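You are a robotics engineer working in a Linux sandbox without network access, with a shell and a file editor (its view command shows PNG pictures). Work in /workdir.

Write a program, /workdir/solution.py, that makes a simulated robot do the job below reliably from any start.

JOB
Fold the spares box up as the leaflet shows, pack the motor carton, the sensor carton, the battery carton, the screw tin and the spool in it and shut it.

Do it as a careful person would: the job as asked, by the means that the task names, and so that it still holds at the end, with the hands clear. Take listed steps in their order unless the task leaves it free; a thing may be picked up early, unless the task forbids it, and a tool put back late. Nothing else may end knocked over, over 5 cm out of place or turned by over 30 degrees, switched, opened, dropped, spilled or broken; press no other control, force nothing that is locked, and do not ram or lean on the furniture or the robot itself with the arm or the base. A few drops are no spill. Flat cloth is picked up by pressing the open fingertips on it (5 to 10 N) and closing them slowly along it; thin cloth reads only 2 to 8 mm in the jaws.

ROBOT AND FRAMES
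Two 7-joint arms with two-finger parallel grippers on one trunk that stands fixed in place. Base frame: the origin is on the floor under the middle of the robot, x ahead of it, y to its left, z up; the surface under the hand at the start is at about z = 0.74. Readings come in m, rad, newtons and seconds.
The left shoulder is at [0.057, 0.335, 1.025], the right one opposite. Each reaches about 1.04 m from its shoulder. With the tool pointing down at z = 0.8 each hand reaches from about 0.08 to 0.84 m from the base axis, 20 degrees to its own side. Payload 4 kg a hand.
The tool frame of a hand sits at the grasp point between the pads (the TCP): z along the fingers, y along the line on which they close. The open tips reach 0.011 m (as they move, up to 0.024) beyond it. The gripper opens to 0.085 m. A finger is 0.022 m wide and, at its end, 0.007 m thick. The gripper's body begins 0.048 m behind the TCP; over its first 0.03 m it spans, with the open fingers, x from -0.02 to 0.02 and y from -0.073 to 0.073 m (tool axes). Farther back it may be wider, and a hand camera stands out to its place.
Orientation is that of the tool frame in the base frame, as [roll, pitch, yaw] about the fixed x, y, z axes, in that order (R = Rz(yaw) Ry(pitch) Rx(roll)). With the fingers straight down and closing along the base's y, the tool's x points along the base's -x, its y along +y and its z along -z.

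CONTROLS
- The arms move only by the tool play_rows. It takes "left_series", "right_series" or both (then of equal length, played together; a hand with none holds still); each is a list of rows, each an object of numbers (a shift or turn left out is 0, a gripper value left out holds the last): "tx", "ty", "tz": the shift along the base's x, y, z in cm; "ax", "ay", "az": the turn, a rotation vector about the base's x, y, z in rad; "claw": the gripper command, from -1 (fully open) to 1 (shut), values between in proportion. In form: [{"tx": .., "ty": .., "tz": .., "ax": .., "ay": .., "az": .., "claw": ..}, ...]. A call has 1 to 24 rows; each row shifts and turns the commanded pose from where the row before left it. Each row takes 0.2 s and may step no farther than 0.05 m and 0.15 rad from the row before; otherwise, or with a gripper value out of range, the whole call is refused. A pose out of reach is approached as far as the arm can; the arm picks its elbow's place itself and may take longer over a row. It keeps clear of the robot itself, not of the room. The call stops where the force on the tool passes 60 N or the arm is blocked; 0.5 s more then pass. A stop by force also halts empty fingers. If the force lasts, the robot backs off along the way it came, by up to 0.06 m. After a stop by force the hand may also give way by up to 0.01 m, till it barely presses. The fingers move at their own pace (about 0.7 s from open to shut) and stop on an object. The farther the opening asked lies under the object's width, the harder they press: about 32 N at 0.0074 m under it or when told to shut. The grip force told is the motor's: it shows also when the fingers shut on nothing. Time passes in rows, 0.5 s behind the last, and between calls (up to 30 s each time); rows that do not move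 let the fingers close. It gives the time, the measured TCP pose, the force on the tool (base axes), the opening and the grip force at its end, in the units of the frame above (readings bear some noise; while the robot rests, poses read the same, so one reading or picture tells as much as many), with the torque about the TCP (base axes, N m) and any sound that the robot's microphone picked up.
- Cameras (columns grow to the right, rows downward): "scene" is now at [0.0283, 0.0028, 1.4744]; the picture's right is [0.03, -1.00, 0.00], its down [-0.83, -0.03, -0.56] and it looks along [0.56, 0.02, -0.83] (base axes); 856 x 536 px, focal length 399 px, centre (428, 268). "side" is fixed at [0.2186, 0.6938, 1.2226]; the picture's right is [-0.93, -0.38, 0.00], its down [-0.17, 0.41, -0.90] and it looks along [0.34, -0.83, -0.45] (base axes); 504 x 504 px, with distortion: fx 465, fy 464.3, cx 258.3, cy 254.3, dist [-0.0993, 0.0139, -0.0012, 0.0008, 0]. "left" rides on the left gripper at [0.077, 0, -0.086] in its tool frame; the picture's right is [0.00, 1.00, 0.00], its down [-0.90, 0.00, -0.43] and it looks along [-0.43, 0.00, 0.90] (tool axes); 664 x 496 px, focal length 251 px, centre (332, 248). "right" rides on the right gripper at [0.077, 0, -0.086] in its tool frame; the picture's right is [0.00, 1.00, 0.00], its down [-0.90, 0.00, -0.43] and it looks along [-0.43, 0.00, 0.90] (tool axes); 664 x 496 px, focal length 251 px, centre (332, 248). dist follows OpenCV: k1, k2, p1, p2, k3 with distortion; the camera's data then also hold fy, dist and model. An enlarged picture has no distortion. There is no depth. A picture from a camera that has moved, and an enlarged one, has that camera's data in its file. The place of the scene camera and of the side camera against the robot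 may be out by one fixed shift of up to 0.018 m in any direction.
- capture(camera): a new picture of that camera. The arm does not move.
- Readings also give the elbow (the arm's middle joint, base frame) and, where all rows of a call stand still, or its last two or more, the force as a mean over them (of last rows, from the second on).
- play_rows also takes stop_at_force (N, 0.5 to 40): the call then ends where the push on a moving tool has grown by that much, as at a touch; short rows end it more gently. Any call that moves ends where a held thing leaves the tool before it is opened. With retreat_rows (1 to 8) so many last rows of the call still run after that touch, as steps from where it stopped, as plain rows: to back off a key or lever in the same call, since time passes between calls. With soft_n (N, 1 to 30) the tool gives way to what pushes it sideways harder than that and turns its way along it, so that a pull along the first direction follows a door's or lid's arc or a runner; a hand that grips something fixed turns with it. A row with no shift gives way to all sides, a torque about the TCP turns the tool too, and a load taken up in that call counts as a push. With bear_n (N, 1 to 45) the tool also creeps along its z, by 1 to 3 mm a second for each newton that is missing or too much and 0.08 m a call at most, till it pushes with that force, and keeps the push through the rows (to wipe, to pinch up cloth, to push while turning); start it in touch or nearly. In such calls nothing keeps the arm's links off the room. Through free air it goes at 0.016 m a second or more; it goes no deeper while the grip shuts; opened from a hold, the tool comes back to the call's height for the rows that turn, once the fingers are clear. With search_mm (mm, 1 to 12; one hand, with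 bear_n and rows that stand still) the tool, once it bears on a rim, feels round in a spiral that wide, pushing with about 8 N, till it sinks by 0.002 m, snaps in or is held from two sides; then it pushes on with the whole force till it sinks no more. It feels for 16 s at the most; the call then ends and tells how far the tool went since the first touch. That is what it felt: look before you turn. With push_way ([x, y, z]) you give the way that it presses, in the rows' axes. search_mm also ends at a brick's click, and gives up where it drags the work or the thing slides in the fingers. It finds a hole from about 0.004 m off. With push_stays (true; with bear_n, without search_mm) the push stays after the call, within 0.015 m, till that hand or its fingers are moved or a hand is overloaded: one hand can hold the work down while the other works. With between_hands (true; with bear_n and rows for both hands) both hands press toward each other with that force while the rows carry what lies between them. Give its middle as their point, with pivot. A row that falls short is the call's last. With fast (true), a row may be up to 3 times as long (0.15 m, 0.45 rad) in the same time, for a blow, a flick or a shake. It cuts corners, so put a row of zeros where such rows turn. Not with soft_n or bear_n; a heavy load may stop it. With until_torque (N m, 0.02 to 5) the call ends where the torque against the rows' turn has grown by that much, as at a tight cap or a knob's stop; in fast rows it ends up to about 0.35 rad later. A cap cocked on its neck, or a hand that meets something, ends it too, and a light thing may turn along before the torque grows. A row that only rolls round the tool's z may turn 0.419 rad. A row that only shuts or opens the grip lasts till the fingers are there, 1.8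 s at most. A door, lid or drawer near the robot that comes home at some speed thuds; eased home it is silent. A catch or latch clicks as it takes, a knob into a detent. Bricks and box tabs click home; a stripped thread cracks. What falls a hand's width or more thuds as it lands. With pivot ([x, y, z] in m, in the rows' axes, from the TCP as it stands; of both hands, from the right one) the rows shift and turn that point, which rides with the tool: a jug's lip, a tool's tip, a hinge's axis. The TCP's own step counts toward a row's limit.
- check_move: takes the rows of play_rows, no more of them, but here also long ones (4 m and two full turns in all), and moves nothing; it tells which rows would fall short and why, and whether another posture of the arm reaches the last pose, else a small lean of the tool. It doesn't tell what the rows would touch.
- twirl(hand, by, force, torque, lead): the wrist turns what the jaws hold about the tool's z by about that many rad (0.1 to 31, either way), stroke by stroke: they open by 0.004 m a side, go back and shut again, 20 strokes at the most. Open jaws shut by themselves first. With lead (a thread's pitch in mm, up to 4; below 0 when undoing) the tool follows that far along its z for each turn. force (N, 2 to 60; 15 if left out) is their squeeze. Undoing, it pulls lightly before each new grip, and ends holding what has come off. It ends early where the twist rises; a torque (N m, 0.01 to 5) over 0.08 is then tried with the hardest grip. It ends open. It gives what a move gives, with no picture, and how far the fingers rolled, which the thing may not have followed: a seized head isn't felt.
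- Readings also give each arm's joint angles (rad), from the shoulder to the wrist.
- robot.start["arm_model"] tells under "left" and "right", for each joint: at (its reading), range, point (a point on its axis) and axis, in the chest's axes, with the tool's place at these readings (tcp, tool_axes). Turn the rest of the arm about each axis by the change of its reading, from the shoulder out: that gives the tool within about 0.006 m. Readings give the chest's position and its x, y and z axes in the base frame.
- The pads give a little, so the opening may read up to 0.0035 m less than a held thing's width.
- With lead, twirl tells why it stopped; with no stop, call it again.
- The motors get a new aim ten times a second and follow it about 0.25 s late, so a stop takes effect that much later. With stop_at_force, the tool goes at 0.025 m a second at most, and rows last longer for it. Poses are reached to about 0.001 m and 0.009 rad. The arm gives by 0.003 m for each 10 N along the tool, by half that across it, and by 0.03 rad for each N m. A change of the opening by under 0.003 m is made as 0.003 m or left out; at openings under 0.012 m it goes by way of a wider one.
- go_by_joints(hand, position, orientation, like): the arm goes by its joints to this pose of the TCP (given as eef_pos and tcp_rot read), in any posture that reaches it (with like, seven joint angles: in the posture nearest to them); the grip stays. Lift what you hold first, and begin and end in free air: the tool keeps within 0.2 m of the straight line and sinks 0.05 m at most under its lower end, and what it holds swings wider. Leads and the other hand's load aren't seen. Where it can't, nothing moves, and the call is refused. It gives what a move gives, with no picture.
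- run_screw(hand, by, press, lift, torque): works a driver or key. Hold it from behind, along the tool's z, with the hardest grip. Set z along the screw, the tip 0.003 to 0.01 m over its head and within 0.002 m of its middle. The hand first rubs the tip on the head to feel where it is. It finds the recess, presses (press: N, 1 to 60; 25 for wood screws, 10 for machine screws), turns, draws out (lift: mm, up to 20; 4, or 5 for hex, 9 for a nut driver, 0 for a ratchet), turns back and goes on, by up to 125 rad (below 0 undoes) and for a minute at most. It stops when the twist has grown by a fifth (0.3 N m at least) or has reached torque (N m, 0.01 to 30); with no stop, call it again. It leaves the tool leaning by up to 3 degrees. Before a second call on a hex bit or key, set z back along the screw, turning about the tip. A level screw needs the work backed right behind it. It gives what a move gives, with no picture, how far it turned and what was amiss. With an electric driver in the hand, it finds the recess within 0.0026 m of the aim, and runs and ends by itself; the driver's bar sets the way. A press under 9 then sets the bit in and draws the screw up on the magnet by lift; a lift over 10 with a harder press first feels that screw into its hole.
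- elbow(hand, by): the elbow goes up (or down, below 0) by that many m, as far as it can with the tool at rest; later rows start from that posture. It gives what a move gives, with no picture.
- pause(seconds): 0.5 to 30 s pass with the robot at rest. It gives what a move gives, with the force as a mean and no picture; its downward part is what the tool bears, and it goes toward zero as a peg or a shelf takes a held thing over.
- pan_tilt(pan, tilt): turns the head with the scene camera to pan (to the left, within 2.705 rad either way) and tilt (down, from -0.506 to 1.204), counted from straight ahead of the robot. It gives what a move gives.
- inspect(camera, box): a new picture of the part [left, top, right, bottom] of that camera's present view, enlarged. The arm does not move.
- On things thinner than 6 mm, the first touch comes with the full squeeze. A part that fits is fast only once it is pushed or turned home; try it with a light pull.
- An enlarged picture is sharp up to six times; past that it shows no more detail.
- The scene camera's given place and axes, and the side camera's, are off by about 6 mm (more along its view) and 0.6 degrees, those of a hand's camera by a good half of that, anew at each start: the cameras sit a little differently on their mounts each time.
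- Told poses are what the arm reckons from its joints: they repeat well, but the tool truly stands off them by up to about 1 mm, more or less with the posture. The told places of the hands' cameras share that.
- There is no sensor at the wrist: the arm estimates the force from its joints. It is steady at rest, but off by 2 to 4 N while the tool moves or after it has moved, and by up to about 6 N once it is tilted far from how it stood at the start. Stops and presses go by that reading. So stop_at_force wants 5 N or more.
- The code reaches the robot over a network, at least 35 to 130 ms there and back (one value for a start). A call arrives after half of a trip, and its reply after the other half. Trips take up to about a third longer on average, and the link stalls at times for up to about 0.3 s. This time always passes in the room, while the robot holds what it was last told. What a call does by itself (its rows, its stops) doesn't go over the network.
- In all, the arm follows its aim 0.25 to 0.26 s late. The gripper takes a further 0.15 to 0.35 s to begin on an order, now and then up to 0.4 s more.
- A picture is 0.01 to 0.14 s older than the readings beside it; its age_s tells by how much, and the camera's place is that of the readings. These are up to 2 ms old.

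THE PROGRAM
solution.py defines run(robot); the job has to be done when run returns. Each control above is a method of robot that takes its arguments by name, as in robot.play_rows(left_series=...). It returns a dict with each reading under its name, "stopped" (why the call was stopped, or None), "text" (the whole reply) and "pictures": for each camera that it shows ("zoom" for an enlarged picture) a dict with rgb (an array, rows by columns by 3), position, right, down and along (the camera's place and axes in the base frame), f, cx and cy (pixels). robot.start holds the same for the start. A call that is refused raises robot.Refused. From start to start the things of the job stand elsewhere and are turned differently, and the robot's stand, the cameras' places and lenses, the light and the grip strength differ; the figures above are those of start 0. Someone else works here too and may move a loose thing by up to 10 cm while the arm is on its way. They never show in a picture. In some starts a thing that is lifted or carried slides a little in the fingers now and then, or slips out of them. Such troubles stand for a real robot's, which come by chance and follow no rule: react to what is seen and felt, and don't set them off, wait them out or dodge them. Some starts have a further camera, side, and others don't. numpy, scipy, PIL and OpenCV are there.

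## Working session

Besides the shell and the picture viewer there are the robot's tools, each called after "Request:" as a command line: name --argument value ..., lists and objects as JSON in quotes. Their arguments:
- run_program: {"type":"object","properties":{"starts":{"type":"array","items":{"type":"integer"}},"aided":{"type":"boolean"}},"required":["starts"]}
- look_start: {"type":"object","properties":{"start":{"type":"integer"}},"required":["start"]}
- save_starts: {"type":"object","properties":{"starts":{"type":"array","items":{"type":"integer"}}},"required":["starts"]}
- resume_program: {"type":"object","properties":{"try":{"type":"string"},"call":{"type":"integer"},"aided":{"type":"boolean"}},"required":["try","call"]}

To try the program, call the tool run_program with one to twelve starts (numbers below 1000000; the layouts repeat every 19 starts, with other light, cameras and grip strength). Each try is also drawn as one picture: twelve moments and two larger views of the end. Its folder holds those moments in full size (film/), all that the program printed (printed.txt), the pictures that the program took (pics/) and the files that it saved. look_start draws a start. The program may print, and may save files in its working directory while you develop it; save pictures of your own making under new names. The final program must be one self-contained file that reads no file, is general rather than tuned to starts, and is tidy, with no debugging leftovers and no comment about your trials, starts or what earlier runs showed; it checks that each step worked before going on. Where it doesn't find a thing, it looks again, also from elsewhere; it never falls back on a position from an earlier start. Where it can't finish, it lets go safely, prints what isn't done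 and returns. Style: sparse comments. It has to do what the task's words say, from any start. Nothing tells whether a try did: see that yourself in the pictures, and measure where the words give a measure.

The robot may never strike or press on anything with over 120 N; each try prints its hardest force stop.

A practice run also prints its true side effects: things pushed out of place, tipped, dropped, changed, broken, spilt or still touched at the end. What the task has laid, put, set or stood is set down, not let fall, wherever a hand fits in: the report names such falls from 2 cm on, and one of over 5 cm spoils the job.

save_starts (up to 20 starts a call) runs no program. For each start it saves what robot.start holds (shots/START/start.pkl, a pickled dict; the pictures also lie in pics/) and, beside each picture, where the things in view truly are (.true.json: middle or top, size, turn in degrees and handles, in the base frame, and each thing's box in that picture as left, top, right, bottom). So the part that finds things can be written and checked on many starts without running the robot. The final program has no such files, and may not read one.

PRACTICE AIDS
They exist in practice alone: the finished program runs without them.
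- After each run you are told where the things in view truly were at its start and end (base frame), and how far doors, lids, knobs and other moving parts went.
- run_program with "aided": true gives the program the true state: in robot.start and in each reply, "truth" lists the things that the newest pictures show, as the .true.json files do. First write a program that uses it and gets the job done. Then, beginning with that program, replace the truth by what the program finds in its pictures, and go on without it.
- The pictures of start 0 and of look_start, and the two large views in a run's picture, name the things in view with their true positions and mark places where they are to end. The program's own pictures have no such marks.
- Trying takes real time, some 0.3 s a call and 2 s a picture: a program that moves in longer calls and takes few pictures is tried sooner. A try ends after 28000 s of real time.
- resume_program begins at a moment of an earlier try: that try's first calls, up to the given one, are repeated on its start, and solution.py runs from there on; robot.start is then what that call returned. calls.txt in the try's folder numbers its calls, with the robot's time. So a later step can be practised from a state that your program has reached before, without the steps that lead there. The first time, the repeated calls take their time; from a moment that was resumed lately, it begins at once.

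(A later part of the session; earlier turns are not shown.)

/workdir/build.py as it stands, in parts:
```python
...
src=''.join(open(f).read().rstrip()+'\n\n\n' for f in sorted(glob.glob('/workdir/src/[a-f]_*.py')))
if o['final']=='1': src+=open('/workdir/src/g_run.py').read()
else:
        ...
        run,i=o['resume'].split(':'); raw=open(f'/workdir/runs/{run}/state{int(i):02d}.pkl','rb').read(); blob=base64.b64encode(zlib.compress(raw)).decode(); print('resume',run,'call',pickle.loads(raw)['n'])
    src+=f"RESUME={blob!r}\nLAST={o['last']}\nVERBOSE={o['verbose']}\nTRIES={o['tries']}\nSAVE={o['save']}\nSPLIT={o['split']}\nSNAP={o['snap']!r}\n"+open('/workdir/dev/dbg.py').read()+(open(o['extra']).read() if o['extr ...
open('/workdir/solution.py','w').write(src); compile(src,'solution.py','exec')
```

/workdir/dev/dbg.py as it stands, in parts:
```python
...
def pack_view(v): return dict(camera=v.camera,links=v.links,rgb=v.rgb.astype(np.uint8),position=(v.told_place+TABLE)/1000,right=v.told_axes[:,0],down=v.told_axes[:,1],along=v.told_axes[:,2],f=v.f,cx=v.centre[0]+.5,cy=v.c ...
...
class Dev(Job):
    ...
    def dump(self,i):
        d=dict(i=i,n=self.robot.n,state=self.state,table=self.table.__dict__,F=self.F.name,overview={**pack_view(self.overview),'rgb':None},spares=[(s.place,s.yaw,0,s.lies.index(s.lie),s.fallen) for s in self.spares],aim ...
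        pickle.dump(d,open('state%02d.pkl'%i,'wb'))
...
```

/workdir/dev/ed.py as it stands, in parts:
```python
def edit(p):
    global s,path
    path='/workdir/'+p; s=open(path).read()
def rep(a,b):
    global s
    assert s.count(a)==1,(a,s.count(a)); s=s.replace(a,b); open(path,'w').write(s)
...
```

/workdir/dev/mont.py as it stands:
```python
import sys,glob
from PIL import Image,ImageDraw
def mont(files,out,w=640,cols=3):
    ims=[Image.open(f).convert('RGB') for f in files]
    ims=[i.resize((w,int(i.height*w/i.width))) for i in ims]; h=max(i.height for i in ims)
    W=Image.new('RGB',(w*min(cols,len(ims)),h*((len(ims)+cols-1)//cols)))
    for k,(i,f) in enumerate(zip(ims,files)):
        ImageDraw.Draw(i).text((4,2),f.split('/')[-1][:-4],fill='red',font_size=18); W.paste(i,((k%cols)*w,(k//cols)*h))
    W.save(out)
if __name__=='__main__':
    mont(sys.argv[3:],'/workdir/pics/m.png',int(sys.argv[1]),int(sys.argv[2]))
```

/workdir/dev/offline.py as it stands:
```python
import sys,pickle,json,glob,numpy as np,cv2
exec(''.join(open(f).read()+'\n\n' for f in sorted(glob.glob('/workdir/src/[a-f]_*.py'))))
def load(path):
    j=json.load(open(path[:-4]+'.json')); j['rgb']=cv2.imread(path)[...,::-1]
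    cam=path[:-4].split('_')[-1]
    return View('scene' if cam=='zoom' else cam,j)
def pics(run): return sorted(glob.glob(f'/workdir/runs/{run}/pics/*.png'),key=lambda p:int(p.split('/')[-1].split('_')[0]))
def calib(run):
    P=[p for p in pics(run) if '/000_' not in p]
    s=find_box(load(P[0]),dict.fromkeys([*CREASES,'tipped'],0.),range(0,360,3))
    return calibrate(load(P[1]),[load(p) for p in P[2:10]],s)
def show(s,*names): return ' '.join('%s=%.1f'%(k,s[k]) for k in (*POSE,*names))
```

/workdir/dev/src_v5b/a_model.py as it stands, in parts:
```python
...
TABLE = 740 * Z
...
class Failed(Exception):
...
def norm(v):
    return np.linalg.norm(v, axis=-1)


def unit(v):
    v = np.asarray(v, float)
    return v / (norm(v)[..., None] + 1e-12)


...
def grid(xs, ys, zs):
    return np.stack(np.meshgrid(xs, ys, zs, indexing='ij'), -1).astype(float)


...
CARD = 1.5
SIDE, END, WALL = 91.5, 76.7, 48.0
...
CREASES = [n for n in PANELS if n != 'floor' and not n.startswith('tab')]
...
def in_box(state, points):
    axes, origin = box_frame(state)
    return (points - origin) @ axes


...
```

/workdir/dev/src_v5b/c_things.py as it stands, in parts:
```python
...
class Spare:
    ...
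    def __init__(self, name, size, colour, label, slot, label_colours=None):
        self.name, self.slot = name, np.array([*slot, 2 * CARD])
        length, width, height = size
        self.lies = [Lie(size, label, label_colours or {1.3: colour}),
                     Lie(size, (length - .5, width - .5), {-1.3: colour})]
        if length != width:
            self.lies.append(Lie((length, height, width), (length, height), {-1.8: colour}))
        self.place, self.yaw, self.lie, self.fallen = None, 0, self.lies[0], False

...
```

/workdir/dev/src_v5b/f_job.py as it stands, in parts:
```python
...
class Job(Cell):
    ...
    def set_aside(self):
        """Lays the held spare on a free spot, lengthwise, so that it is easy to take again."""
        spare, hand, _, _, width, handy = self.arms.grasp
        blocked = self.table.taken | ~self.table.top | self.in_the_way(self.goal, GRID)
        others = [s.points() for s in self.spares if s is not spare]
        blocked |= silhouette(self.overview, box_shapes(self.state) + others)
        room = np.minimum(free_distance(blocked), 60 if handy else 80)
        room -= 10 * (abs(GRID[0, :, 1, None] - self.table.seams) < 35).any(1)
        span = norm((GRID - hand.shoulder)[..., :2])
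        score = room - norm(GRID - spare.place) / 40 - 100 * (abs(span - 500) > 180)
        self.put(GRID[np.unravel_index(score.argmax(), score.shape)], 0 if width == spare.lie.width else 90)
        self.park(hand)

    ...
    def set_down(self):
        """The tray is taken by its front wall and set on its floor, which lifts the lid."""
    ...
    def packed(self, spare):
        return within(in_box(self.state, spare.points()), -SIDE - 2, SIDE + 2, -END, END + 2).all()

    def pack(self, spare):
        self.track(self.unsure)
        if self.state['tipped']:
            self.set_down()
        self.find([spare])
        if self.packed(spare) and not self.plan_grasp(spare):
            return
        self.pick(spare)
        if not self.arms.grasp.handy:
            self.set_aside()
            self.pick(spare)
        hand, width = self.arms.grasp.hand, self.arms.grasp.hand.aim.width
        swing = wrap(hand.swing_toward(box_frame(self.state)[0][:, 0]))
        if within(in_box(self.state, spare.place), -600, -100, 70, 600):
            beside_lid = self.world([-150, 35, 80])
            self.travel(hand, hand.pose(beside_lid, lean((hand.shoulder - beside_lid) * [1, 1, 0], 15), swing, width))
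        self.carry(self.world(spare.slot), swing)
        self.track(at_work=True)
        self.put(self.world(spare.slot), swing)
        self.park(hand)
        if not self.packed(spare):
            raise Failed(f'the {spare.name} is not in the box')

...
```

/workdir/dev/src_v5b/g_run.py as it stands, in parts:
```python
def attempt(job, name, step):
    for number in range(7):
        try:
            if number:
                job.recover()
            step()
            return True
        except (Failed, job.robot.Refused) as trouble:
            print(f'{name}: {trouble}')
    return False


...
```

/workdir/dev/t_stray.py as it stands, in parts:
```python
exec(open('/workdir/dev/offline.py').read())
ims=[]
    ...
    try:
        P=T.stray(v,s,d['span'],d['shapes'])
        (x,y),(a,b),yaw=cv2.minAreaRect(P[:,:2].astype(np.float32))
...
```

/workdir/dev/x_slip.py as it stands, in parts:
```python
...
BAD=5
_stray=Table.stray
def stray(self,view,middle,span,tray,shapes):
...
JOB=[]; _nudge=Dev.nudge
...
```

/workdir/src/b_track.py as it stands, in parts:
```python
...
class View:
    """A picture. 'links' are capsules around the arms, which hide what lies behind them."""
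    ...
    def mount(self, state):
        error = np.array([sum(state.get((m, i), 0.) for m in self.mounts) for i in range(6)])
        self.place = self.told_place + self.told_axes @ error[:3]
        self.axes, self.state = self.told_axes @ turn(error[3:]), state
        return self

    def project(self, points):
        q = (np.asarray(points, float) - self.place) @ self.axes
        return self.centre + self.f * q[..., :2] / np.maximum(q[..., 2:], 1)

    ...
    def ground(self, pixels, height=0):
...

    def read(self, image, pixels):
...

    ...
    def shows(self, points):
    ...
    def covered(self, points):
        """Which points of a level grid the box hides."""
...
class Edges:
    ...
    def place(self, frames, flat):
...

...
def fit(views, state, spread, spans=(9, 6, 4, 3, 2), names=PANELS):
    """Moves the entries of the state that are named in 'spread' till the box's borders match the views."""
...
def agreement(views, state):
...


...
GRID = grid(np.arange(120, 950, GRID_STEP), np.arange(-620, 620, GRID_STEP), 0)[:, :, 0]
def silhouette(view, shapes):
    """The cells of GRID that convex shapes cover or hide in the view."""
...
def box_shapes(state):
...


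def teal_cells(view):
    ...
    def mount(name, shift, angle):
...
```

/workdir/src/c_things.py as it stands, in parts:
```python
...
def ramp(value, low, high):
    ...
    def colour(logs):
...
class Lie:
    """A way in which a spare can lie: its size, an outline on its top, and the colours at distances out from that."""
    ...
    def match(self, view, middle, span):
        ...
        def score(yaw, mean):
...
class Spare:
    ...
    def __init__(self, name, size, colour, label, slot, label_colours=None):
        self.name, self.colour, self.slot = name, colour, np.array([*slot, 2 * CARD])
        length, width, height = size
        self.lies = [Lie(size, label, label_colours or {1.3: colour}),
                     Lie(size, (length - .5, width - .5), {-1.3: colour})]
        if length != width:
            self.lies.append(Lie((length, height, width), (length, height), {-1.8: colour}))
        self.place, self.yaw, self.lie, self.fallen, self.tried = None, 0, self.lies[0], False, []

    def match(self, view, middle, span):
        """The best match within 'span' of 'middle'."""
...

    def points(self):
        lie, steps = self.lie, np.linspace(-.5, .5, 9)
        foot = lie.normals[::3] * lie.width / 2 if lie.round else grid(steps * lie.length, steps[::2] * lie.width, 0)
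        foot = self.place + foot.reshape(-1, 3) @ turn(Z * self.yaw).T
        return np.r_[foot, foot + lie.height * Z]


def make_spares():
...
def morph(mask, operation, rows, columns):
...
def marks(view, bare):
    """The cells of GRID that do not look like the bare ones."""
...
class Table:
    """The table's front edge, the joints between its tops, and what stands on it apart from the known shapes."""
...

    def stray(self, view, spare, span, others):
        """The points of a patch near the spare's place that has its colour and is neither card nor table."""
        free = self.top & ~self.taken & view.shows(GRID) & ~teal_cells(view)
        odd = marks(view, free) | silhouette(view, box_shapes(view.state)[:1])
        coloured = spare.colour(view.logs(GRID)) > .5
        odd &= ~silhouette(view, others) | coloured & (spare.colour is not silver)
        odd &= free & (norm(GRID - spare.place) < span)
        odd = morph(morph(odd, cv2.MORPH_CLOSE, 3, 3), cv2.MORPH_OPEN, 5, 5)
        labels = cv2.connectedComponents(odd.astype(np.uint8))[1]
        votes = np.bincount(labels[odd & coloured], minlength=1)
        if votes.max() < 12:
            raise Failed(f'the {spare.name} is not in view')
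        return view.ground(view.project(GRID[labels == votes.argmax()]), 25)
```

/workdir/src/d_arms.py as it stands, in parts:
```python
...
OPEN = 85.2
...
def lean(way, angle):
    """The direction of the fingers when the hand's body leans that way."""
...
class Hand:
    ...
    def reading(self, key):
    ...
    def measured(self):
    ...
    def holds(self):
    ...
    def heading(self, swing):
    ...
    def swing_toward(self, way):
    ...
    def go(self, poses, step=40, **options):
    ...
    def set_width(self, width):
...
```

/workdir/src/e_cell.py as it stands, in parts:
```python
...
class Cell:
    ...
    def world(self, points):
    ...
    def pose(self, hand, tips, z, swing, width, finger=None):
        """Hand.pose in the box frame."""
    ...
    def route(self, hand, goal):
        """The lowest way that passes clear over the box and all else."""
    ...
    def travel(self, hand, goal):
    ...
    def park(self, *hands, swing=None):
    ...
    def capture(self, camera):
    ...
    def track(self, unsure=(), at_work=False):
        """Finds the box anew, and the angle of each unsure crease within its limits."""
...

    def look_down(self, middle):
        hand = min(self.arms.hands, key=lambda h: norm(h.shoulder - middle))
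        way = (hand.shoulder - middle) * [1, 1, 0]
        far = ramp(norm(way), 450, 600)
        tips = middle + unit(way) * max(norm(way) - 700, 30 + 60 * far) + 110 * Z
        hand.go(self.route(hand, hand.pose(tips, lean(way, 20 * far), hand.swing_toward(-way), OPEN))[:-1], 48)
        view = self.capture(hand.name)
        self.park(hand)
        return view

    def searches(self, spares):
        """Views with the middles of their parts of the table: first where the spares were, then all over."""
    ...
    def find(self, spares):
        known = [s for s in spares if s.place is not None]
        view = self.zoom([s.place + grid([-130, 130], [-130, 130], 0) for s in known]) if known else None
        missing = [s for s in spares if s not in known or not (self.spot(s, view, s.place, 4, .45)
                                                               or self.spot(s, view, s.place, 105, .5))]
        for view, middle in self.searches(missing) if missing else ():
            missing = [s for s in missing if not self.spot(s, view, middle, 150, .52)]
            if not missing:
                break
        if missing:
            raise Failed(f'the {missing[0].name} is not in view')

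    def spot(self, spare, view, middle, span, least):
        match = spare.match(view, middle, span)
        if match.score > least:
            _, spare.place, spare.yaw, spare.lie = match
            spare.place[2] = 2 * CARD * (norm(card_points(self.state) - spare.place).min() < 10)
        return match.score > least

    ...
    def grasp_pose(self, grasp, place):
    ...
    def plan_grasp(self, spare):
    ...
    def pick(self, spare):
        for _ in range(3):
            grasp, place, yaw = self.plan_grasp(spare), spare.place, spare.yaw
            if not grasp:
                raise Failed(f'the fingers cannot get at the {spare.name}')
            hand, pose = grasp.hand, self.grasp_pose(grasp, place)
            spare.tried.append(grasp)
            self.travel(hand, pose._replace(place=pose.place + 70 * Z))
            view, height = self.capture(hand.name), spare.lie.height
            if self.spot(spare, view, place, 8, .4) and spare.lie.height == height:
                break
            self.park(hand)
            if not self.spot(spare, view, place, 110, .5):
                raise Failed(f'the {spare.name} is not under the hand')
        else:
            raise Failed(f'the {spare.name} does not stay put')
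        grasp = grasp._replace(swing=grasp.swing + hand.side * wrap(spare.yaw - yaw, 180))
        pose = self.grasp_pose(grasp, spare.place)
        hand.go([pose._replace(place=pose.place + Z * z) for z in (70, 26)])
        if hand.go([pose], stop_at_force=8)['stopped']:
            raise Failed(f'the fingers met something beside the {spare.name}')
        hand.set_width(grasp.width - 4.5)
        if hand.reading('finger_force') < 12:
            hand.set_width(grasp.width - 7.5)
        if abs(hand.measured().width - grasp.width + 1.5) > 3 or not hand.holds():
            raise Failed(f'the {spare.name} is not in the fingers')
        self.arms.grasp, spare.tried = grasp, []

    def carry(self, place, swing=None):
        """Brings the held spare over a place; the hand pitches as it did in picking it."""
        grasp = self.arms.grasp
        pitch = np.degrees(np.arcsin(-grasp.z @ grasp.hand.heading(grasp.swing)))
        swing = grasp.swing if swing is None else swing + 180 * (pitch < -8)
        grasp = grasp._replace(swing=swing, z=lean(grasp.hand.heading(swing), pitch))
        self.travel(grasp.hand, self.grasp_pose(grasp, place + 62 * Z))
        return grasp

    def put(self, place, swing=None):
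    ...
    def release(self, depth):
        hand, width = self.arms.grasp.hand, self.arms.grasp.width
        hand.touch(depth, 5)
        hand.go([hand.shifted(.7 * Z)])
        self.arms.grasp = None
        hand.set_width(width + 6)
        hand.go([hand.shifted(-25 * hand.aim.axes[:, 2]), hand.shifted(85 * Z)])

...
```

View /workdir/pics/m.png

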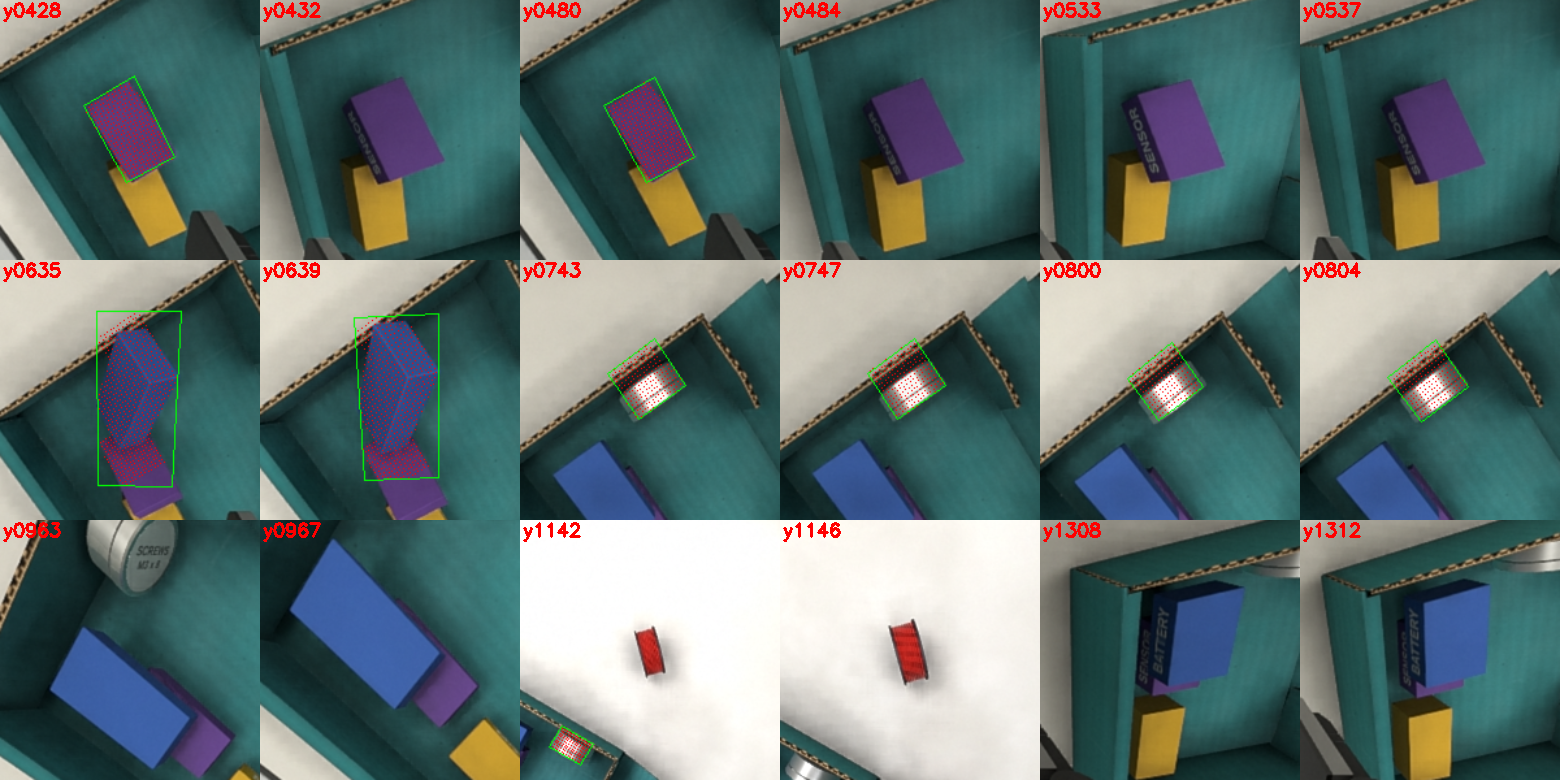

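```bash
cd /workdir; python3 - <<'E'
exec(open('/workdir/dev/ed.py').read())
edit('src/c_things.py')
rep("        self.name, self.colour, self.slot = name, colour, np.array([*slot, 2 * CARD])","        self.name, self.slot = name, np.array([*slot, 2 * CARD])")
rep('''    def points(self):
        lie, steps''','''    @property
    def askew(self):
        return self.lie not in self.lies

    def fill(self, patch):
        """Takes a spare that lies in none of its usual ways for a block that fills its outline from above."""
        flat = self.lies[0]
        middle, size, yaw = cv2.minAreaRect(patch[:, :2].astype(np.float32))
        if (size[0] < size[1]) != flat.round:
            size, yaw = size[::-1], yaw + 90
        if flat.round:
            size = size[0] if size[0] < .8 * flat.width else flat.width, flat.width
        size = np.minimum(size, 73)
        self.place, self.yaw, self.lie = np.array([*middle, 2 * CARD]), yaw, Lie((*size, 30), size, {})

    def points(self):
        lie, steps''')
span("    def stray(self",None,'''    def stray(self, view, spare, middle, span, others):
        """The points of a patch near 'middle' that has the spare's colours and is no card, table or other thing."""
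        foreign, logs = morph(self.taken | ~self.top, cv2.MORPH_DILATE, 3, 3), view.logs(GRID)
        free = view.shows(GRID) & ~teal_cells(view)
        rims = morph(view.covered(view.ground(view.project(GRID), WALL - 8)) > 0, cv2.MORPH_DILATE, 3, 3)
        coloured = np.max([colour(logs) for colour in spare.lies[0].colours.values()], 0) > .5
        odd = marks(view, free & ~foreign) | silhouette(view, box_shapes(view.state)[:1])
        odd &= free & ~rims & (~silhouette(view, others) | coloured & (not spare.lies[0].round))
        odd = morph(morph(odd, cv2.MORPH_CLOSE, 3, 3), cv2.MORPH_OPEN, 5, 5)
        count, labels = cv2.connectedComponents(odd.astype(np.uint8))
        votes = np.bincount(labels[coloured & (norm(GRID - middle) < span)], minlength=count)
        votes[0] = votes[labels[foreign]] = 0
        return view.ground(view.project(GRID[(labels == votes.argmax()) & (votes.max() > 20)]), 25)
''')
edit('src/e_cell.py')
span("    def look_down(","        view = self.capture(hand.name)\n        self.park(hand)",'''    def look_down(self, middle):
        hand = min(self.arms.hands, key=lambda h: abs(norm(h.shoulder - middle) - 560))
        way = (hand.shoulder - middle) * [1, 1, 0]
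        far = ramp(norm(way), 450, 600)
        tips = middle + unit(way) * max(norm(way) - 700, 77 - 38 * far) + 110 * Z
        hand.go(self.route(hand, hand.pose(tips, lean(way, 20 * far), hand.swing_toward(-way), OPEN))[:-1], 48)
''')
span("        if missing:\n            raise Failed(f'the {missing[0].name}","    def spot(",'''        for spare in spares:
            if spare in missing or spare.fallen and len(spare.tried) > 1:
                self.trace(spare)

    def trace(self, spare):
        """Finds a spare that leans on something or stands on edge."""
        others = [s.points() for s in self.spares if s is not spare and self.table]
        for view, middle in self.searches([spare]) if self.table else ():
            patch = self.table.stray(view, spare, middle, 150, others)
            if len(patch):
                middle = patch.mean(0) * [1, 1, 0]
                patch = self.table.stray(self.look_down(middle), spare, middle, 50, others)
            if len(patch):
                spare.fill(patch)
                spare.place[2] += 18 * (not self.plan_grasp(spare))
                return
        raise Failed(f'the {spare.name} is not in view')

''')
rep("            if self.spot(spare, view, place, 8, .4) and spare.lie.height == height:","            if spare.askew or self.spot(spare, view, place, 8, .4) and spare.lie.height == height:")
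span("        hand.set_width(grasp.width - 4.5)","        self.travel(grasp.hand, self.grasp_pose(grasp, place + 62",'''        for width in np.arange(grasp.width + 4.5, 11, -3) if spare.askew else (grasp.width - 4.5, grasp.width - 7.5):
            hand.set_width(width)
            if hand.reading('finger_force') > 12:
                break
        if spare.askew:
            grasp = grasp._replace(width=hand.measured().width + 1.5, handy=False)
        if abs(hand.measured().width - grasp.width + 1.5) > 3 or not hand.holds():
            raise Failed(f'the {spare.name} is not in the fingers')
        self.arms.grasp, spare.tried = grasp, []

    def carry(self, place, swing=None):
        """Brings the held spare over a place. It keeps its pitch, unless it is askew and has to topple there."""
        grasp = self.arms.grasp
        pitch = np.degrees(np.arcsin(-grasp.z @ grasp.hand.heading(grasp.swing)))
        if swing is not None and grasp.spare.askew:
            pitch += 35 if pitch < -10 else -35
        swing = grasp.swing if swing is None else swing + 180 * (pitch < -8)
        grasp = grasp._replace(swing=swing, z=lean(grasp.hand.heading(swing), pitch))
''')
edit('src/f_job.py')
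rep("        self.put(GRID[np.unravel_index(score.argmax(), score.shape)], 0 if width == spare.lie.width else 90)\n",
"        swing = 0 if width == spare.lie.width and not spare.askew else 90\n        self.put(GRID[np.unravel_index(score.argmax(), score.shape)], swing)\n")
span("    def pack(self","        hand, width = self.arms.grasp.hand",'''    def slot(self, spare):
        """The spare's place in the box, or the nearest one that the others leave free for it and the fingers."""
        half = np.array([spare.lie.length, spare.lie.width, 0]) / 2
        places = grid(np.arange(half[0] - 73, 73.5 - half[0]), np.arange(half[1] - 47, 61.5 - half[1]), 2 * CARD)
        places = places.reshape(-1, 3)
        others = in_box(self.state, np.concatenate([s.points() for s in self.spares if s is not spare]))
        overlap = (abs(places[:, None] - others) < half + [2, 10, 99]).all(-1).sum(1)
        return places[np.argmin(norm(places - spare.slot) + 100 * overlap)]

    def pack(self, spare):
        self.track(self.unsure)
        if self.state['tipped']:
            self.set_down()
        self.find([s for s in self.spares if s is spare or self.packed(s)])
        if self.packed(spare) and not self.plan_grasp(spare):
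            return
        for _ in range(3):
            self.pick(spare)
            if self.arms.grasp.handy:
                break
            self.set_aside()
        else:
            raise Failed(f'the {spare.name} does not lie handy')
''')
rep("        hand, width = self.arms.grasp.hand, self.arms.grasp.hand.aim.width\n","        hand, width, slot = self.arms.grasp.hand, self.arms.grasp.hand.aim.width, self.slot(spare)\n")
rep("self.carry(self.world(spare.slot), swing)","self.carry(self.world(slot), swing)")
rep("self.put(self.world(spare.slot), swing)","self.put(self.world(slot), swing)")
rep("            if not self.packed(spare):\n                self.pack(spare)","            if spare.askew or not self.packed(spare):\n                self.pack(spare)")
edit('src/g_run.py')
rep("range(7)","range(10)")
edit('dev/dbg.py')
rep("s.lies.index(s.lie),s.fallen)","0 if s.askew else s.lies.index(s.lie),s.fallen)")
edit('dev/t_stray.py')
rep("T.stray(v,s,d['span'],d['shapes'])","T.stray(v,s,d['middle'],d['span'],d['shapes'])\n        if not len(P): raise Failed('none')")
edit('dev/x_slip.py')
span("_stray=Table.stray",None,'''_stray=Table.stray; JOB=[]
def stray(self,view,spare,middle,span,shapes):
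    J=JOB[0]; t=J.robot.truth[spare.name]; P=_stray(self,view,spare,middle,span,shapes)
    if len(P) or norm((np.array(t['centre'])*1000-middle)[:2])<span:
        pickle.dump(dict(view=pack_view(view),state=J.state,middle=middle,span=span,shapes=shapes,truth=t,table=self.__dict__),open('y%04d.pkl'%J.robot.n,'wb'))
        if not len(P): print('  stray missed',J.robot.n,view.camera)
    return P
Table.stray=stray
_trace=Dev.trace
def trace(self,spare):
    JOB[:]=self,; _trace(self,spare); t=self.robot.truth[spare.name]
    print('  traced',self.robot.n,spare.name[:6],in_box(self.state,spare.place).round(),'true',in_box(self.state,np.array(t['centre'])*1000-TABLE).round(),'%.0fx%.0f'%(spare.lie.length,spare.lie.width),'grasp',bool(self.plan_grasp(spare)))
Dev.trace=trace
Dev.spot=Job.spot
''')
rep("BAD=5","BAD=6")
E
python3 dev/t_stray.py $(ls runs/062_start31/y*.pkl | awk 'NR<=10 || NR%6==0 || NR%6==5' | head -18) | grep -v none
cat > dev/t_385.py <<'E'
exec(open('/workdir/dev/offline.py').read())
s=calib('084_start385'); P='/workdir/runs/084_start385/pics/'
s.update({n:89.3 for n in CREASES},back=45,lid=0,flap=58,x=436,y=123,yaw=182); s['wing+']=s['wing-']=98
v=load(P+'399_zoom.png'); s=fit([v],s,dict(x=10,y=10,yaw=3,back=10),(18,10,6,3)); print(show(s,'back'),agreement([v],s))
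m=make_spares()[0]; m.fallen=True
for f in ('401_zoom','404_left','413_left','455_left'):
    for span in (8,110):
        r=m.match(load(P+f+'.png').mount(s),np.array([501,219,0.]),span); print(f,span,'%.2f'%r.score,r.place.round(1),'%.1f'%r.yaw,m.lies.index(r.lie))
E
python3 dev/t_385.py
sed s/@SEED@/1/ dev/x_slip.py > dev/x.py; python3 build.py resume=057_start31:14 extra=dev/x.py
```

```text
y0428.pkl sensor 130 err [0. 1.] 55 x 33 @0
y0480.pkl sensor 130 err [0. 1.] 55 x 33 @0
y0635.pkl batter 130 err [-12.   4.] 44 x 93 @51
y0639.pkl batter 50 err [-13.   5.] 43 x 96 @54
y0743.pkl screw  130 err [ 2. -1.] 22 x 33 @0
y0747.pkl screw  50 err [ 2. -1.] 33 x 22 @90
y0800.pkl screw  130 err [ 2. -0.] 22 x 31 @0
y0804.pkl screw  50 err [ 0. -1.] 33 x 22 @90
y0963.pkl screw  130 err [-3.  4.] 26 x 26 @90
y1142.pkl spool 130 err [-2. -1.] 44 x 44 @0
y1146.pkl spool 50 err [-3. -2.] 55 x 37 @63
x=436.8 y=122.9 yaw=181.1 back=39.3 0.809766752289849
401_zoom 8 0.71 [501.6 217.9   0. ] 2.1 1
401_zoom 110 0.71 [501.6 217.9   0. ] 2.1 1
404_left 8 0.69 [501.  217.4   0. ] 2.1 1
404_left 110 0.69 [501.  217.4   0. ] 2.1 1
413_left 8 0.60 [501.8 218.6   0. ] 2.1 1
413_left 110 0.60 [501.8 218.6   0. ] 2.1 1
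455_left 8 0.61 [501.8 218.3   0. ] 2.0 1
455_left 110 0.61 [501.8 218.3   0. ] 2.0 1
resume 057_start31 call 317
```

```bash
cd /workdir; python3 - <<'E'
exec(open('/workdir/dev/ed.py').read())
edit('src/c_things.py')
rep("GRID[(labels == votes.argmax()) & (votes.max() > 20)]","GRID[coloured & (labels == votes.argmax()) & (votes.max() > 20)]")
E
python3 dev/t_stray.py $(ls runs/062_start31/y*.pkl | awk 'NR<=10 || NR%6==0 || NR%6==5' | head -18) | grep -v none
python3 build.py resume=057_start31:14 extra=dev/x.py
```

```text
y0428.pkl sensor 130 err [-1. -1.] 53 x 31 @0
y0480.pkl sensor 130 err [-1. -1.] 53 x 31 @0
y0635.pkl batter 130 err [-2.  4.] 53 x 60 @0
y0639.pkl batter 50 err [-9.  2.] 43 x 87 @54
y0743.pkl screw  130 err [-1.  1.] 16 x 29 @0
y0747.pkl screw  50 err [-0.  1.] 29 x 18 @90
y0800.pkl screw  130 err [ 2. -0.] 22 x 31 @0
y0804.pkl screw  50 err [-1.  1.] 29 x 15 @90
y0963.pkl screw  130 err [-3.  3.] 26 x 24 @0
y1142.pkl spool 130 err [-2. -1.] 36 x 16 @45
y1146.pkl spool 50 err [-2. -0.] 35 x 16 @45
resume 057_start31 call 317
```

Request:
resume_program --try "057_start31" --call 317 --aided true

```text
start 31: the program crashed; ended at 3875 s after 1722 calls; force stops 0; side effects: none; picture: runs/085_start31/film.png
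truly, at the start (base frame, m): spares box middle [0.431, -0.111, 0.741], turned -169.0 degrees; motor carton middle [0.636, 0.09, 0.75], turned 80.0 degrees; spares box inside top [0.431, -0.112, 0.743], turned -169.0 degrees; sensor carton middle [0.502, 0.135, 0.749], turned -91.0 degrees; battery carton middle [0.673, -0.168, 0.748], turned -94.0 degrees; screw tin middle [0.626, -0.261, 0.748], turned -158.0 degrees; spool middle [0.636, -0.082, 0.749], turned 170.0 degrees; spares box lid middle [0.467, -0.304, 0.741], turned to 0.0 degrees (shut 90.0, open 0.0); spares box back wall middle [0.449, -0.21, 0.741], turned to -0.0 degrees (shut 90.0, open 0.0); spares box left lid wing middle [0.571, -0.287, 0.741], turned to 0.0 degrees (shut 90.0, open 0.0); spares box right lid wing middle [0.364, -0.326, 0.741], turned to 0.0 degrees (shut 90.0, open 0.0); spares box lid flap middle [0.484, -0.393, 0.741], turned to 0.0 degrees (shut 90.0, open 0.0); contact cleaner bottle middle [0.525, -0.458, 0.79], turned -90.0 degrees; spares box left back ear middle [0.563, -0.188, 0.741], turned to 0.0 degrees (shut 90.0, open 0.0); glue remover bottle middle [0.465, -0.458, 0.777], turned -90.0 degrees; spares box left front ear middle [0.525, 0.011, 0.741], turned to -0.0 degrees (shut 90.0, open 0.0)
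truly, at the end (base frame, m): spares box middle [0.478, 0.076, 0.741], turned 150.0 degrees; motor carton middle [0.454, 0.152, 0.753], turned 150.0 degrees; spares box inside top [0.477, 0.075, 0.743], turned 150.0 degrees; sensor carton middle [0.46, 0.099, 0.752], turned -35.0 degrees; battery carton middle [0.525, 0.078, 0.751], turned 149.0 degrees; screw tin middle [0.427, 0.13, 0.751], turned 64.0 degrees; spool middle [0.485, 0.127, 0.764], turned 60.0 degrees; alcohol bottle middle [0.403, -0.458, 0.786], turned -90.0 degrees; glue remover bottle middle [0.465, -0.458, 0.777], turned -90.0 degrees; flux bottle middle [0.342, -0.458, 0.772], turned -90.0 degrees; contact cleaner bottle middle [0.525, -0.458, 0.79], turned -90.0 degrees; lens fluid bottle middle [0.285, -0.458, 0.781], turned -90.0 degrees; main controller module middle [0.525, 0.447, 0.746], turned -90.0 degrees; motor driver module middle [0.587, 0.46, 0.75], turned -90.0 degrees; cleaning caddy middle [0.37, -0.65, 0.754], turned -90.0 degrees; spares box right front ear middle [0.461, 0.171, 0.766], turned to 89.6 degrees (shut 90.0, open 0.0)
truly, parts that move: spares box lid turns from 90 (shut) to 0 (open) degrees: 0 at the start, -1.8 to 8.7 on the way, -0.2 at the end; spares box back wall turns from 90 (shut) to 0 (open) degrees: -0 at the start, -0.1 to 89.2 on the way, 3.4 at the end; spares box left lid wing turns from 90 (shut) to 0 (open) degrees: 0 at the start, 0 to 167.1 on the way, 98 at the end; spares box right lid wing turns from 90 (shut) to 0 (open) degrees: 0 at the start, 0 to 166.8 on the way, 99.6 at the end; spares box lid flap turns from 90 (shut) to 0 (open) degrees: 0 at the start, 0 to 99.6 on the way, 57.8 at the end; spares box left back ear turns from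 90 (shut) to 0 (open) degrees: 0 at the start, -10.7 to 146 on the way, 84.5 at the end; spares box left front ear turns from 90 (shut) to 0 (open) degrees: -0 at the start, -10.7 to 146.8 on the way, 89.6 at the end; spares box right front ear turns from 90 (shut) to 0 (open) degrees: -0 at the start, -21.4 to 148.7 on the way, 89.6 at the end
er); short by 0.017 m and 0.07 rad)']
FAILED 1994 shut the lid : right hand out of reach, approached as far as the arm can: row 11 (row 11: joint 4 at its end (1 is 
 T 1999 478 76 149.6 e 0.5 0.3 -0.4 a0.49 ba=30(~3) li=0(~-0) fl=57(~58)
 T 2003 469 60 149.7 e -9.3 -16.4 -0.3 a0.23 ba=31(~3) li=0(~-0) fl=58(~58)
 T 2004 465 61 152.3 e -13.4 -14.7 2.3 a0.14 ba=30(~3) li=20(~-0) fl=59(~58)
FAILED 2004 shut the lid : the box is not where it was
 T 2006 478 76 149.7 e 0.4 0.3 -0.3 a0.49 ba=30(~3) li=0(~-0) fl=57(~58)
 T 2010 474 69 149.7 e -3.9 -7.3 -0.3 a0.22 ba=30(~3) li=-0(~-0) fl=58(~58)
 T 2011 464 61 152.4 e -13.7 -14.8 2.4 a0.14 ba=30(~3) li=21(~-0) fl=58(~58)
FAILED 2011 shut the lid : the box is not where it was
 T 2013 478 76 149.7 e 0.4 0.2 -0.3 a0.46 ba=30(~3) li=-0(~-0) fl=57(~58)
 T 2017 469 60 149.7 e -9.0 -16.1 -0.3 a0.23 ba=31(~3) li=0(~-0) fl=58(~58)
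 T 2018 465 62 152.3 e -13.4 -14.4 2.3 a0.14 ba=30(~3) li=20(~-0) fl=59(~58)
FAILED 2018 shut the lid : the box is not where it was
 T 2020 478 76 149.7 e 0.4 0.3 -0.3 a0.49 ba=30(~3) li=0(~-0) fl=57(~58)
 T 2024 469 60 149.7 e -9.3 -16.5 -0.3 a0.23 ba=31(~3) li=0(~-0) fl=58(~58)
 T 2025 468 59 149.8 e -10.5 -17.4 -0.2 a0.16 ba=30(~3) li=21(~-0) fl=57(~58)
FAILED 2025 shut the lid : the box is not where it was
 T 2027 478 76 149.7 e 0.4 0.3 -0.3 a0.49 ba=30(~3) li=0(~-0) fl=57(~58)
 T 2031 469 60 149.7 e -9.3 -16.5 -0.3 a0.23 ba=31(~3) li=0(~-0) fl=58(~58)
 T 2032 465 62 152.4 e -13.4 -14.4 2.4 a0.14 ba=30(~3) li=20(~-0) fl=59(~58)
FAILED 2032 shut the lid : the box is not where it was
 T 2034 478 76 149.6 e 0.4 0.2 -0.4 a0.47 ba=30(~3) li=-0(~-0) fl=57(~58)
 T 2038 469 60 149.7 e -9.3 -16.4 -0.3 a0.22 ba=31(~3) li=0(~-0) fl=58(~58)
 T 2039 464 61 152.4 e -13.7 -14.7 2.4 a0.14 ba=30(~3) li=20(~-0) fl=60(~58)
Traceback (most recent call last):
  File "solution.py", line 1620, in run
    if not attempt(J,name,step): failed=True; break
           ~~~~~~~^^^^^^^^^^^^^
  File "solution.py", line 1658, in attempt
    J.recover(); return True
    ~~~~~~~~~^^
  File "solution.py", line 868, in recover
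    self.track(self.unsure)
    ~~~~~~~~~~^^^^^^^^^^^^^
  File "solution.py", line 933, in track
    raise Failed('the box is not where it was')
<run_path>.Failed: the box is not where it was
```

```bash
cd /workdir; grep -v -E "^ T |!!|^  File|^    " runs/085_start31/printed.txt | cut -c1-135 | head -70; ls runs/085_start31/d*.png | wc -l; python3 dev/mont.py 330 6 runs/085_start31/d*.png
```

```text
SLIP motor  at [-91. -35. 104.] -> [-23. -39.  13.] True
SLIP sensor at [-100.  -99.  104.] -> [-112.  -94.   25.] True
  stray missed 410 left
FAILED 440 pack the sensor carton : the sensor carton is not in view
  stray missed 483 left
FAILED 513 pack the sensor carton : the sensor carton is not in view
  stray missed 556 left
FAILED 586 pack the sensor carton : the sensor carton is not in view
  stray missed 629 left
FAILED 659 pack the sensor carton : the sensor carton is not in view
  stray missed 702 left
FAILED 732 pack the sensor carton : the sensor carton is not in view
  stray missed 775 left
FAILED 805 pack the sensor carton : the sensor carton is not in view
SLIP batter at [-72.  -5. 104.] -> [-26. -11.  24.] True
FAILED 834 pack the battery carton : the battery carton is not under the hand
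  traced 881 batter [-24. -12.   3.] true [-26. -10.  24.] 55x35 grasp True
FAILED 891 pack the battery carton : stopped in row 1 (right hand): the held thing left the tool; the commanded pose is now the measure
SLIP batter at [-22.  97. 222.] -> [-35.  87.  20.] True
FAILED 954 pack the battery carton : the battery carton is not under the hand
  traced 1001 batter [-33.  86.   3.] true [-35.  87.  20.] 57x37 grasp True
FAILED 1013 pack the battery carton : stopped in row 3 (left hand): the held thing left the tool; the commanded pose is now the measure
FAILED 1035 pack the battery carton : the battery carton is not in the fingers
FAILED 1048 pack the battery carton : the battery carton is not in the fingers
SLIP screw  at [-80.  35. 103.] -> [-45.  34.  11.] True
  traced 1135 screw  [52. 28.  3.] true [51. 27. 11.] 38x38 grasp True
FAILED 1142 pack the spool : the spool is not in the fingers
  traced 1190 screw  [52. 28.  3.] true [51. 27. 11.] 38x38 grasp True
SLIP spool at [-86.  36. 103.] -> [-91.  36.  58.] True
  traced 1253 screw  [53. 27.  3.] true [51. 27. 11.] 38x38 grasp True
  traced 1261 spool [-79.  37.  21.] true [-91.  36.  58.] 20x42 grasp False
  traced 1309 batter [-34.  86.   3.] true [-36.  86.  13.] 53x35 grasp True
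  traced 1317 screw  [54. 28.  3.] true [51. 27. 11.] 38x38 grasp True
  traced 1325 spool [-73.  36.  21.] true [-91.  36.  58.] 24x42 grasp True
  traced 1369 screw  [54. 28.  3.] true [51. 27. 11.] 38x38 grasp True
SLIP sensor at [-107.  -89.  104.] -> [-120. -156.    9.] True
  traced 1431 batter [-34.  86.   3.] true [-36.  86.  13.] 54x33 grasp True
  traced 1439 screw  [52. 27.  3.] true [51. 27. 11.] 38x38 grasp True
  traced 1447 spool [-81.  37.   3.] true [-91.  36.  58.] 20x42 grasp True
  traced 1495 screw  [53. 27.  3.] true [51. 27. 11.] 38x38 grasp True
  traced 1503 spool [-79.  37.  21.] true [-91.  36.  58.] 20x42 grasp False
  traced 1566 batter [-34.  86.   3.] true [-36.  86.  13.] 53x35 grasp True
  traced 1574 screw  [52. 27.  3.] true [51. 27. 11.] 38x38 grasp True
FAILED 1584 check the contents : right hand out of reach, approached as far as the arm can: row 13 (row 13: joint 4 at its end (1 is 
  traced 1659 spool [97.  4.  3.] true [ 20. -47.  24.] 6x42 grasp True
FAILED 1667 check the contents : the battery carton is not in the fingers
  traced 1716 spool [97.  5. 21.] true [ 19. -46.  24.] 4x42 grasp False
FAILED 1724 check the contents : the battery carton is not in the fingers
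  traced 1773 batter [-31.  87.   3.] true [-33.  88.  13.] 53x33 grasp True
  traced 1781 spool [97.  9.  3.] true [ 19. -46.  24.] 5x42 grasp True
  traced 1791 batter [-31.  87.   3.] true [-33.  88.  13.] 53x33 grasp True
FAILED 1800 check the contents : right hand out of reach, approached as far as the arm can: row 13 (row 13: joint 4 at its end (1 is 
  traced 1864 spool [ 84. 153.   3.] true [ 20. -47.  24.] 9x42 grasp True
FAILED 1871 check the contents : the fingers met something beside the battery carton
  traced 1920 spool [ 84. 155.   3.] true [ 20. -47.  24.] 8x42 grasp True
  traced 1985 spool [ 90. 216.  21.] true [ 20. -47.  24.] 3x42 grasp False
FAILED 1985 check the contents : the fingers cannot get at the spool
FAILED 1994 shut the lid : right hand out of reach, approached as far as the arm can: row 11 (row 11: joint 4 at its end (1 is 
FAILED 2004 shut the lid : the box is not where it was
FAILED 2011 shut the lid : the box is not where it was
FAILED 2018 shut the lid : the box is not where it was
FAILED 2025 shut the lid : the box is not where it was
FAILED 2032 shut the lid : the box is not where it was
Traceback (most recent call last):
<run_path>.Failed: the box is not where it was
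23
```

View /workdir/pics/m.png

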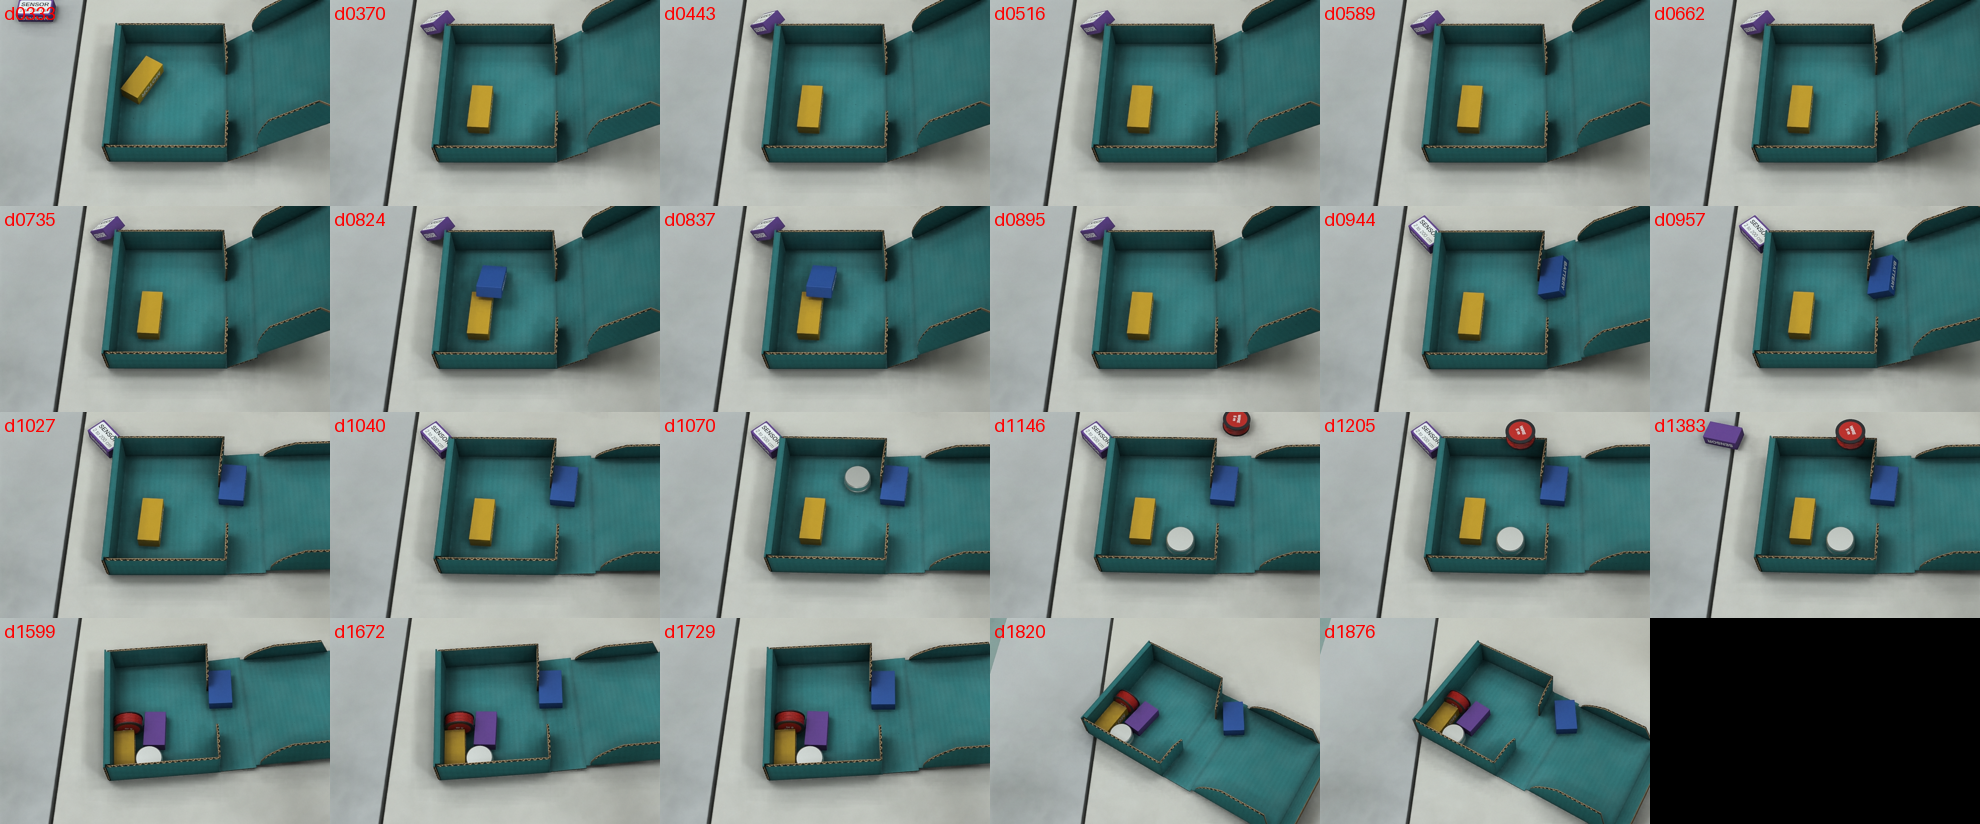

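```bash
cd /workdir; cat > dev/t_y.py <<'E'
exec(open('/workdir/dev/offline.py').read())
def get(f):
    d=pickle.load(open(f,'rb')); v=View(d['view']['camera'],d['view'],d['view']['links']).mount({'tipped':0,**d['state']})
    T=Table.__new__(Table); T.__dict__=d['table']; t=d['truth']
    s=next(s for s in make_spares() if s.name==t['name']); s.fallen=True
    return d,v,T,s,np.array(t['centre'])*[1000,1000,0]
if __name__=='__main__':
    d,v,T,s,c=get('runs/085_start31/y0410.pkl')
    near=norm(GRID-c)<45; print('taken near',T.taken[near].sum(),'not top',(~T.top)[near].sum())
    im=np.dstack([T.taken*255,~T.top*255,near*255]).astype(np.uint8)[::-1,::-1]
    ims=[cv2.resize(im,(600,400)),cv2.resize(v.rgb[...,::-1].astype(np.uint8),(535,400))]
    for f in sorted(glob.glob('runs/085_start31/y1[12]*.pkl')):
        d,v,T,s,c=get(f)
        if s.name=='screw tin':
            print(f[-9:],v.camera,[('%.2f'%m.score,(m.place-c).round()[:2].tolist()) for m in (l.match(v,c+3*Z,20) for l in s.lies)])
            last=v,c
    v,c=last; p=v.project(c).astype(int); ims.append(cv2.resize(v.rgb[p[1]-50:p[1]+50,p[0]-50:p[0]+50,::-1].astype(np.uint8),(400,400)))
    cv2.imwrite('pics/m.png',np.hstack(ims))
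E
python3 dev/t_y.py
```

```text
taken near 0 not top 0
y1131.pkl right [('0.40', [-3.0, -2.0]), ('0.31', [-1.0, -0.0])]
y1135.pkl right [('0.42', [-3.0, -2.0]), ('0.31', [-1.0, -0.0])]
y1186.pkl right [('0.42', [-3.0, -2.0]), ('0.31', [-1.0, -0.0])]
y1190.pkl right [('0.41', [-3.0, -2.0]), ('0.29', [-1.0, -0.0])]
y1249.pkl right [('0.42', [-3.0, -2.0]), ('0.28', [-1.0, -0.0])]
y1253.pkl right [('0.41', [-2.0, -2.0]), ('0.30', [-1.0, -0.0])]
```

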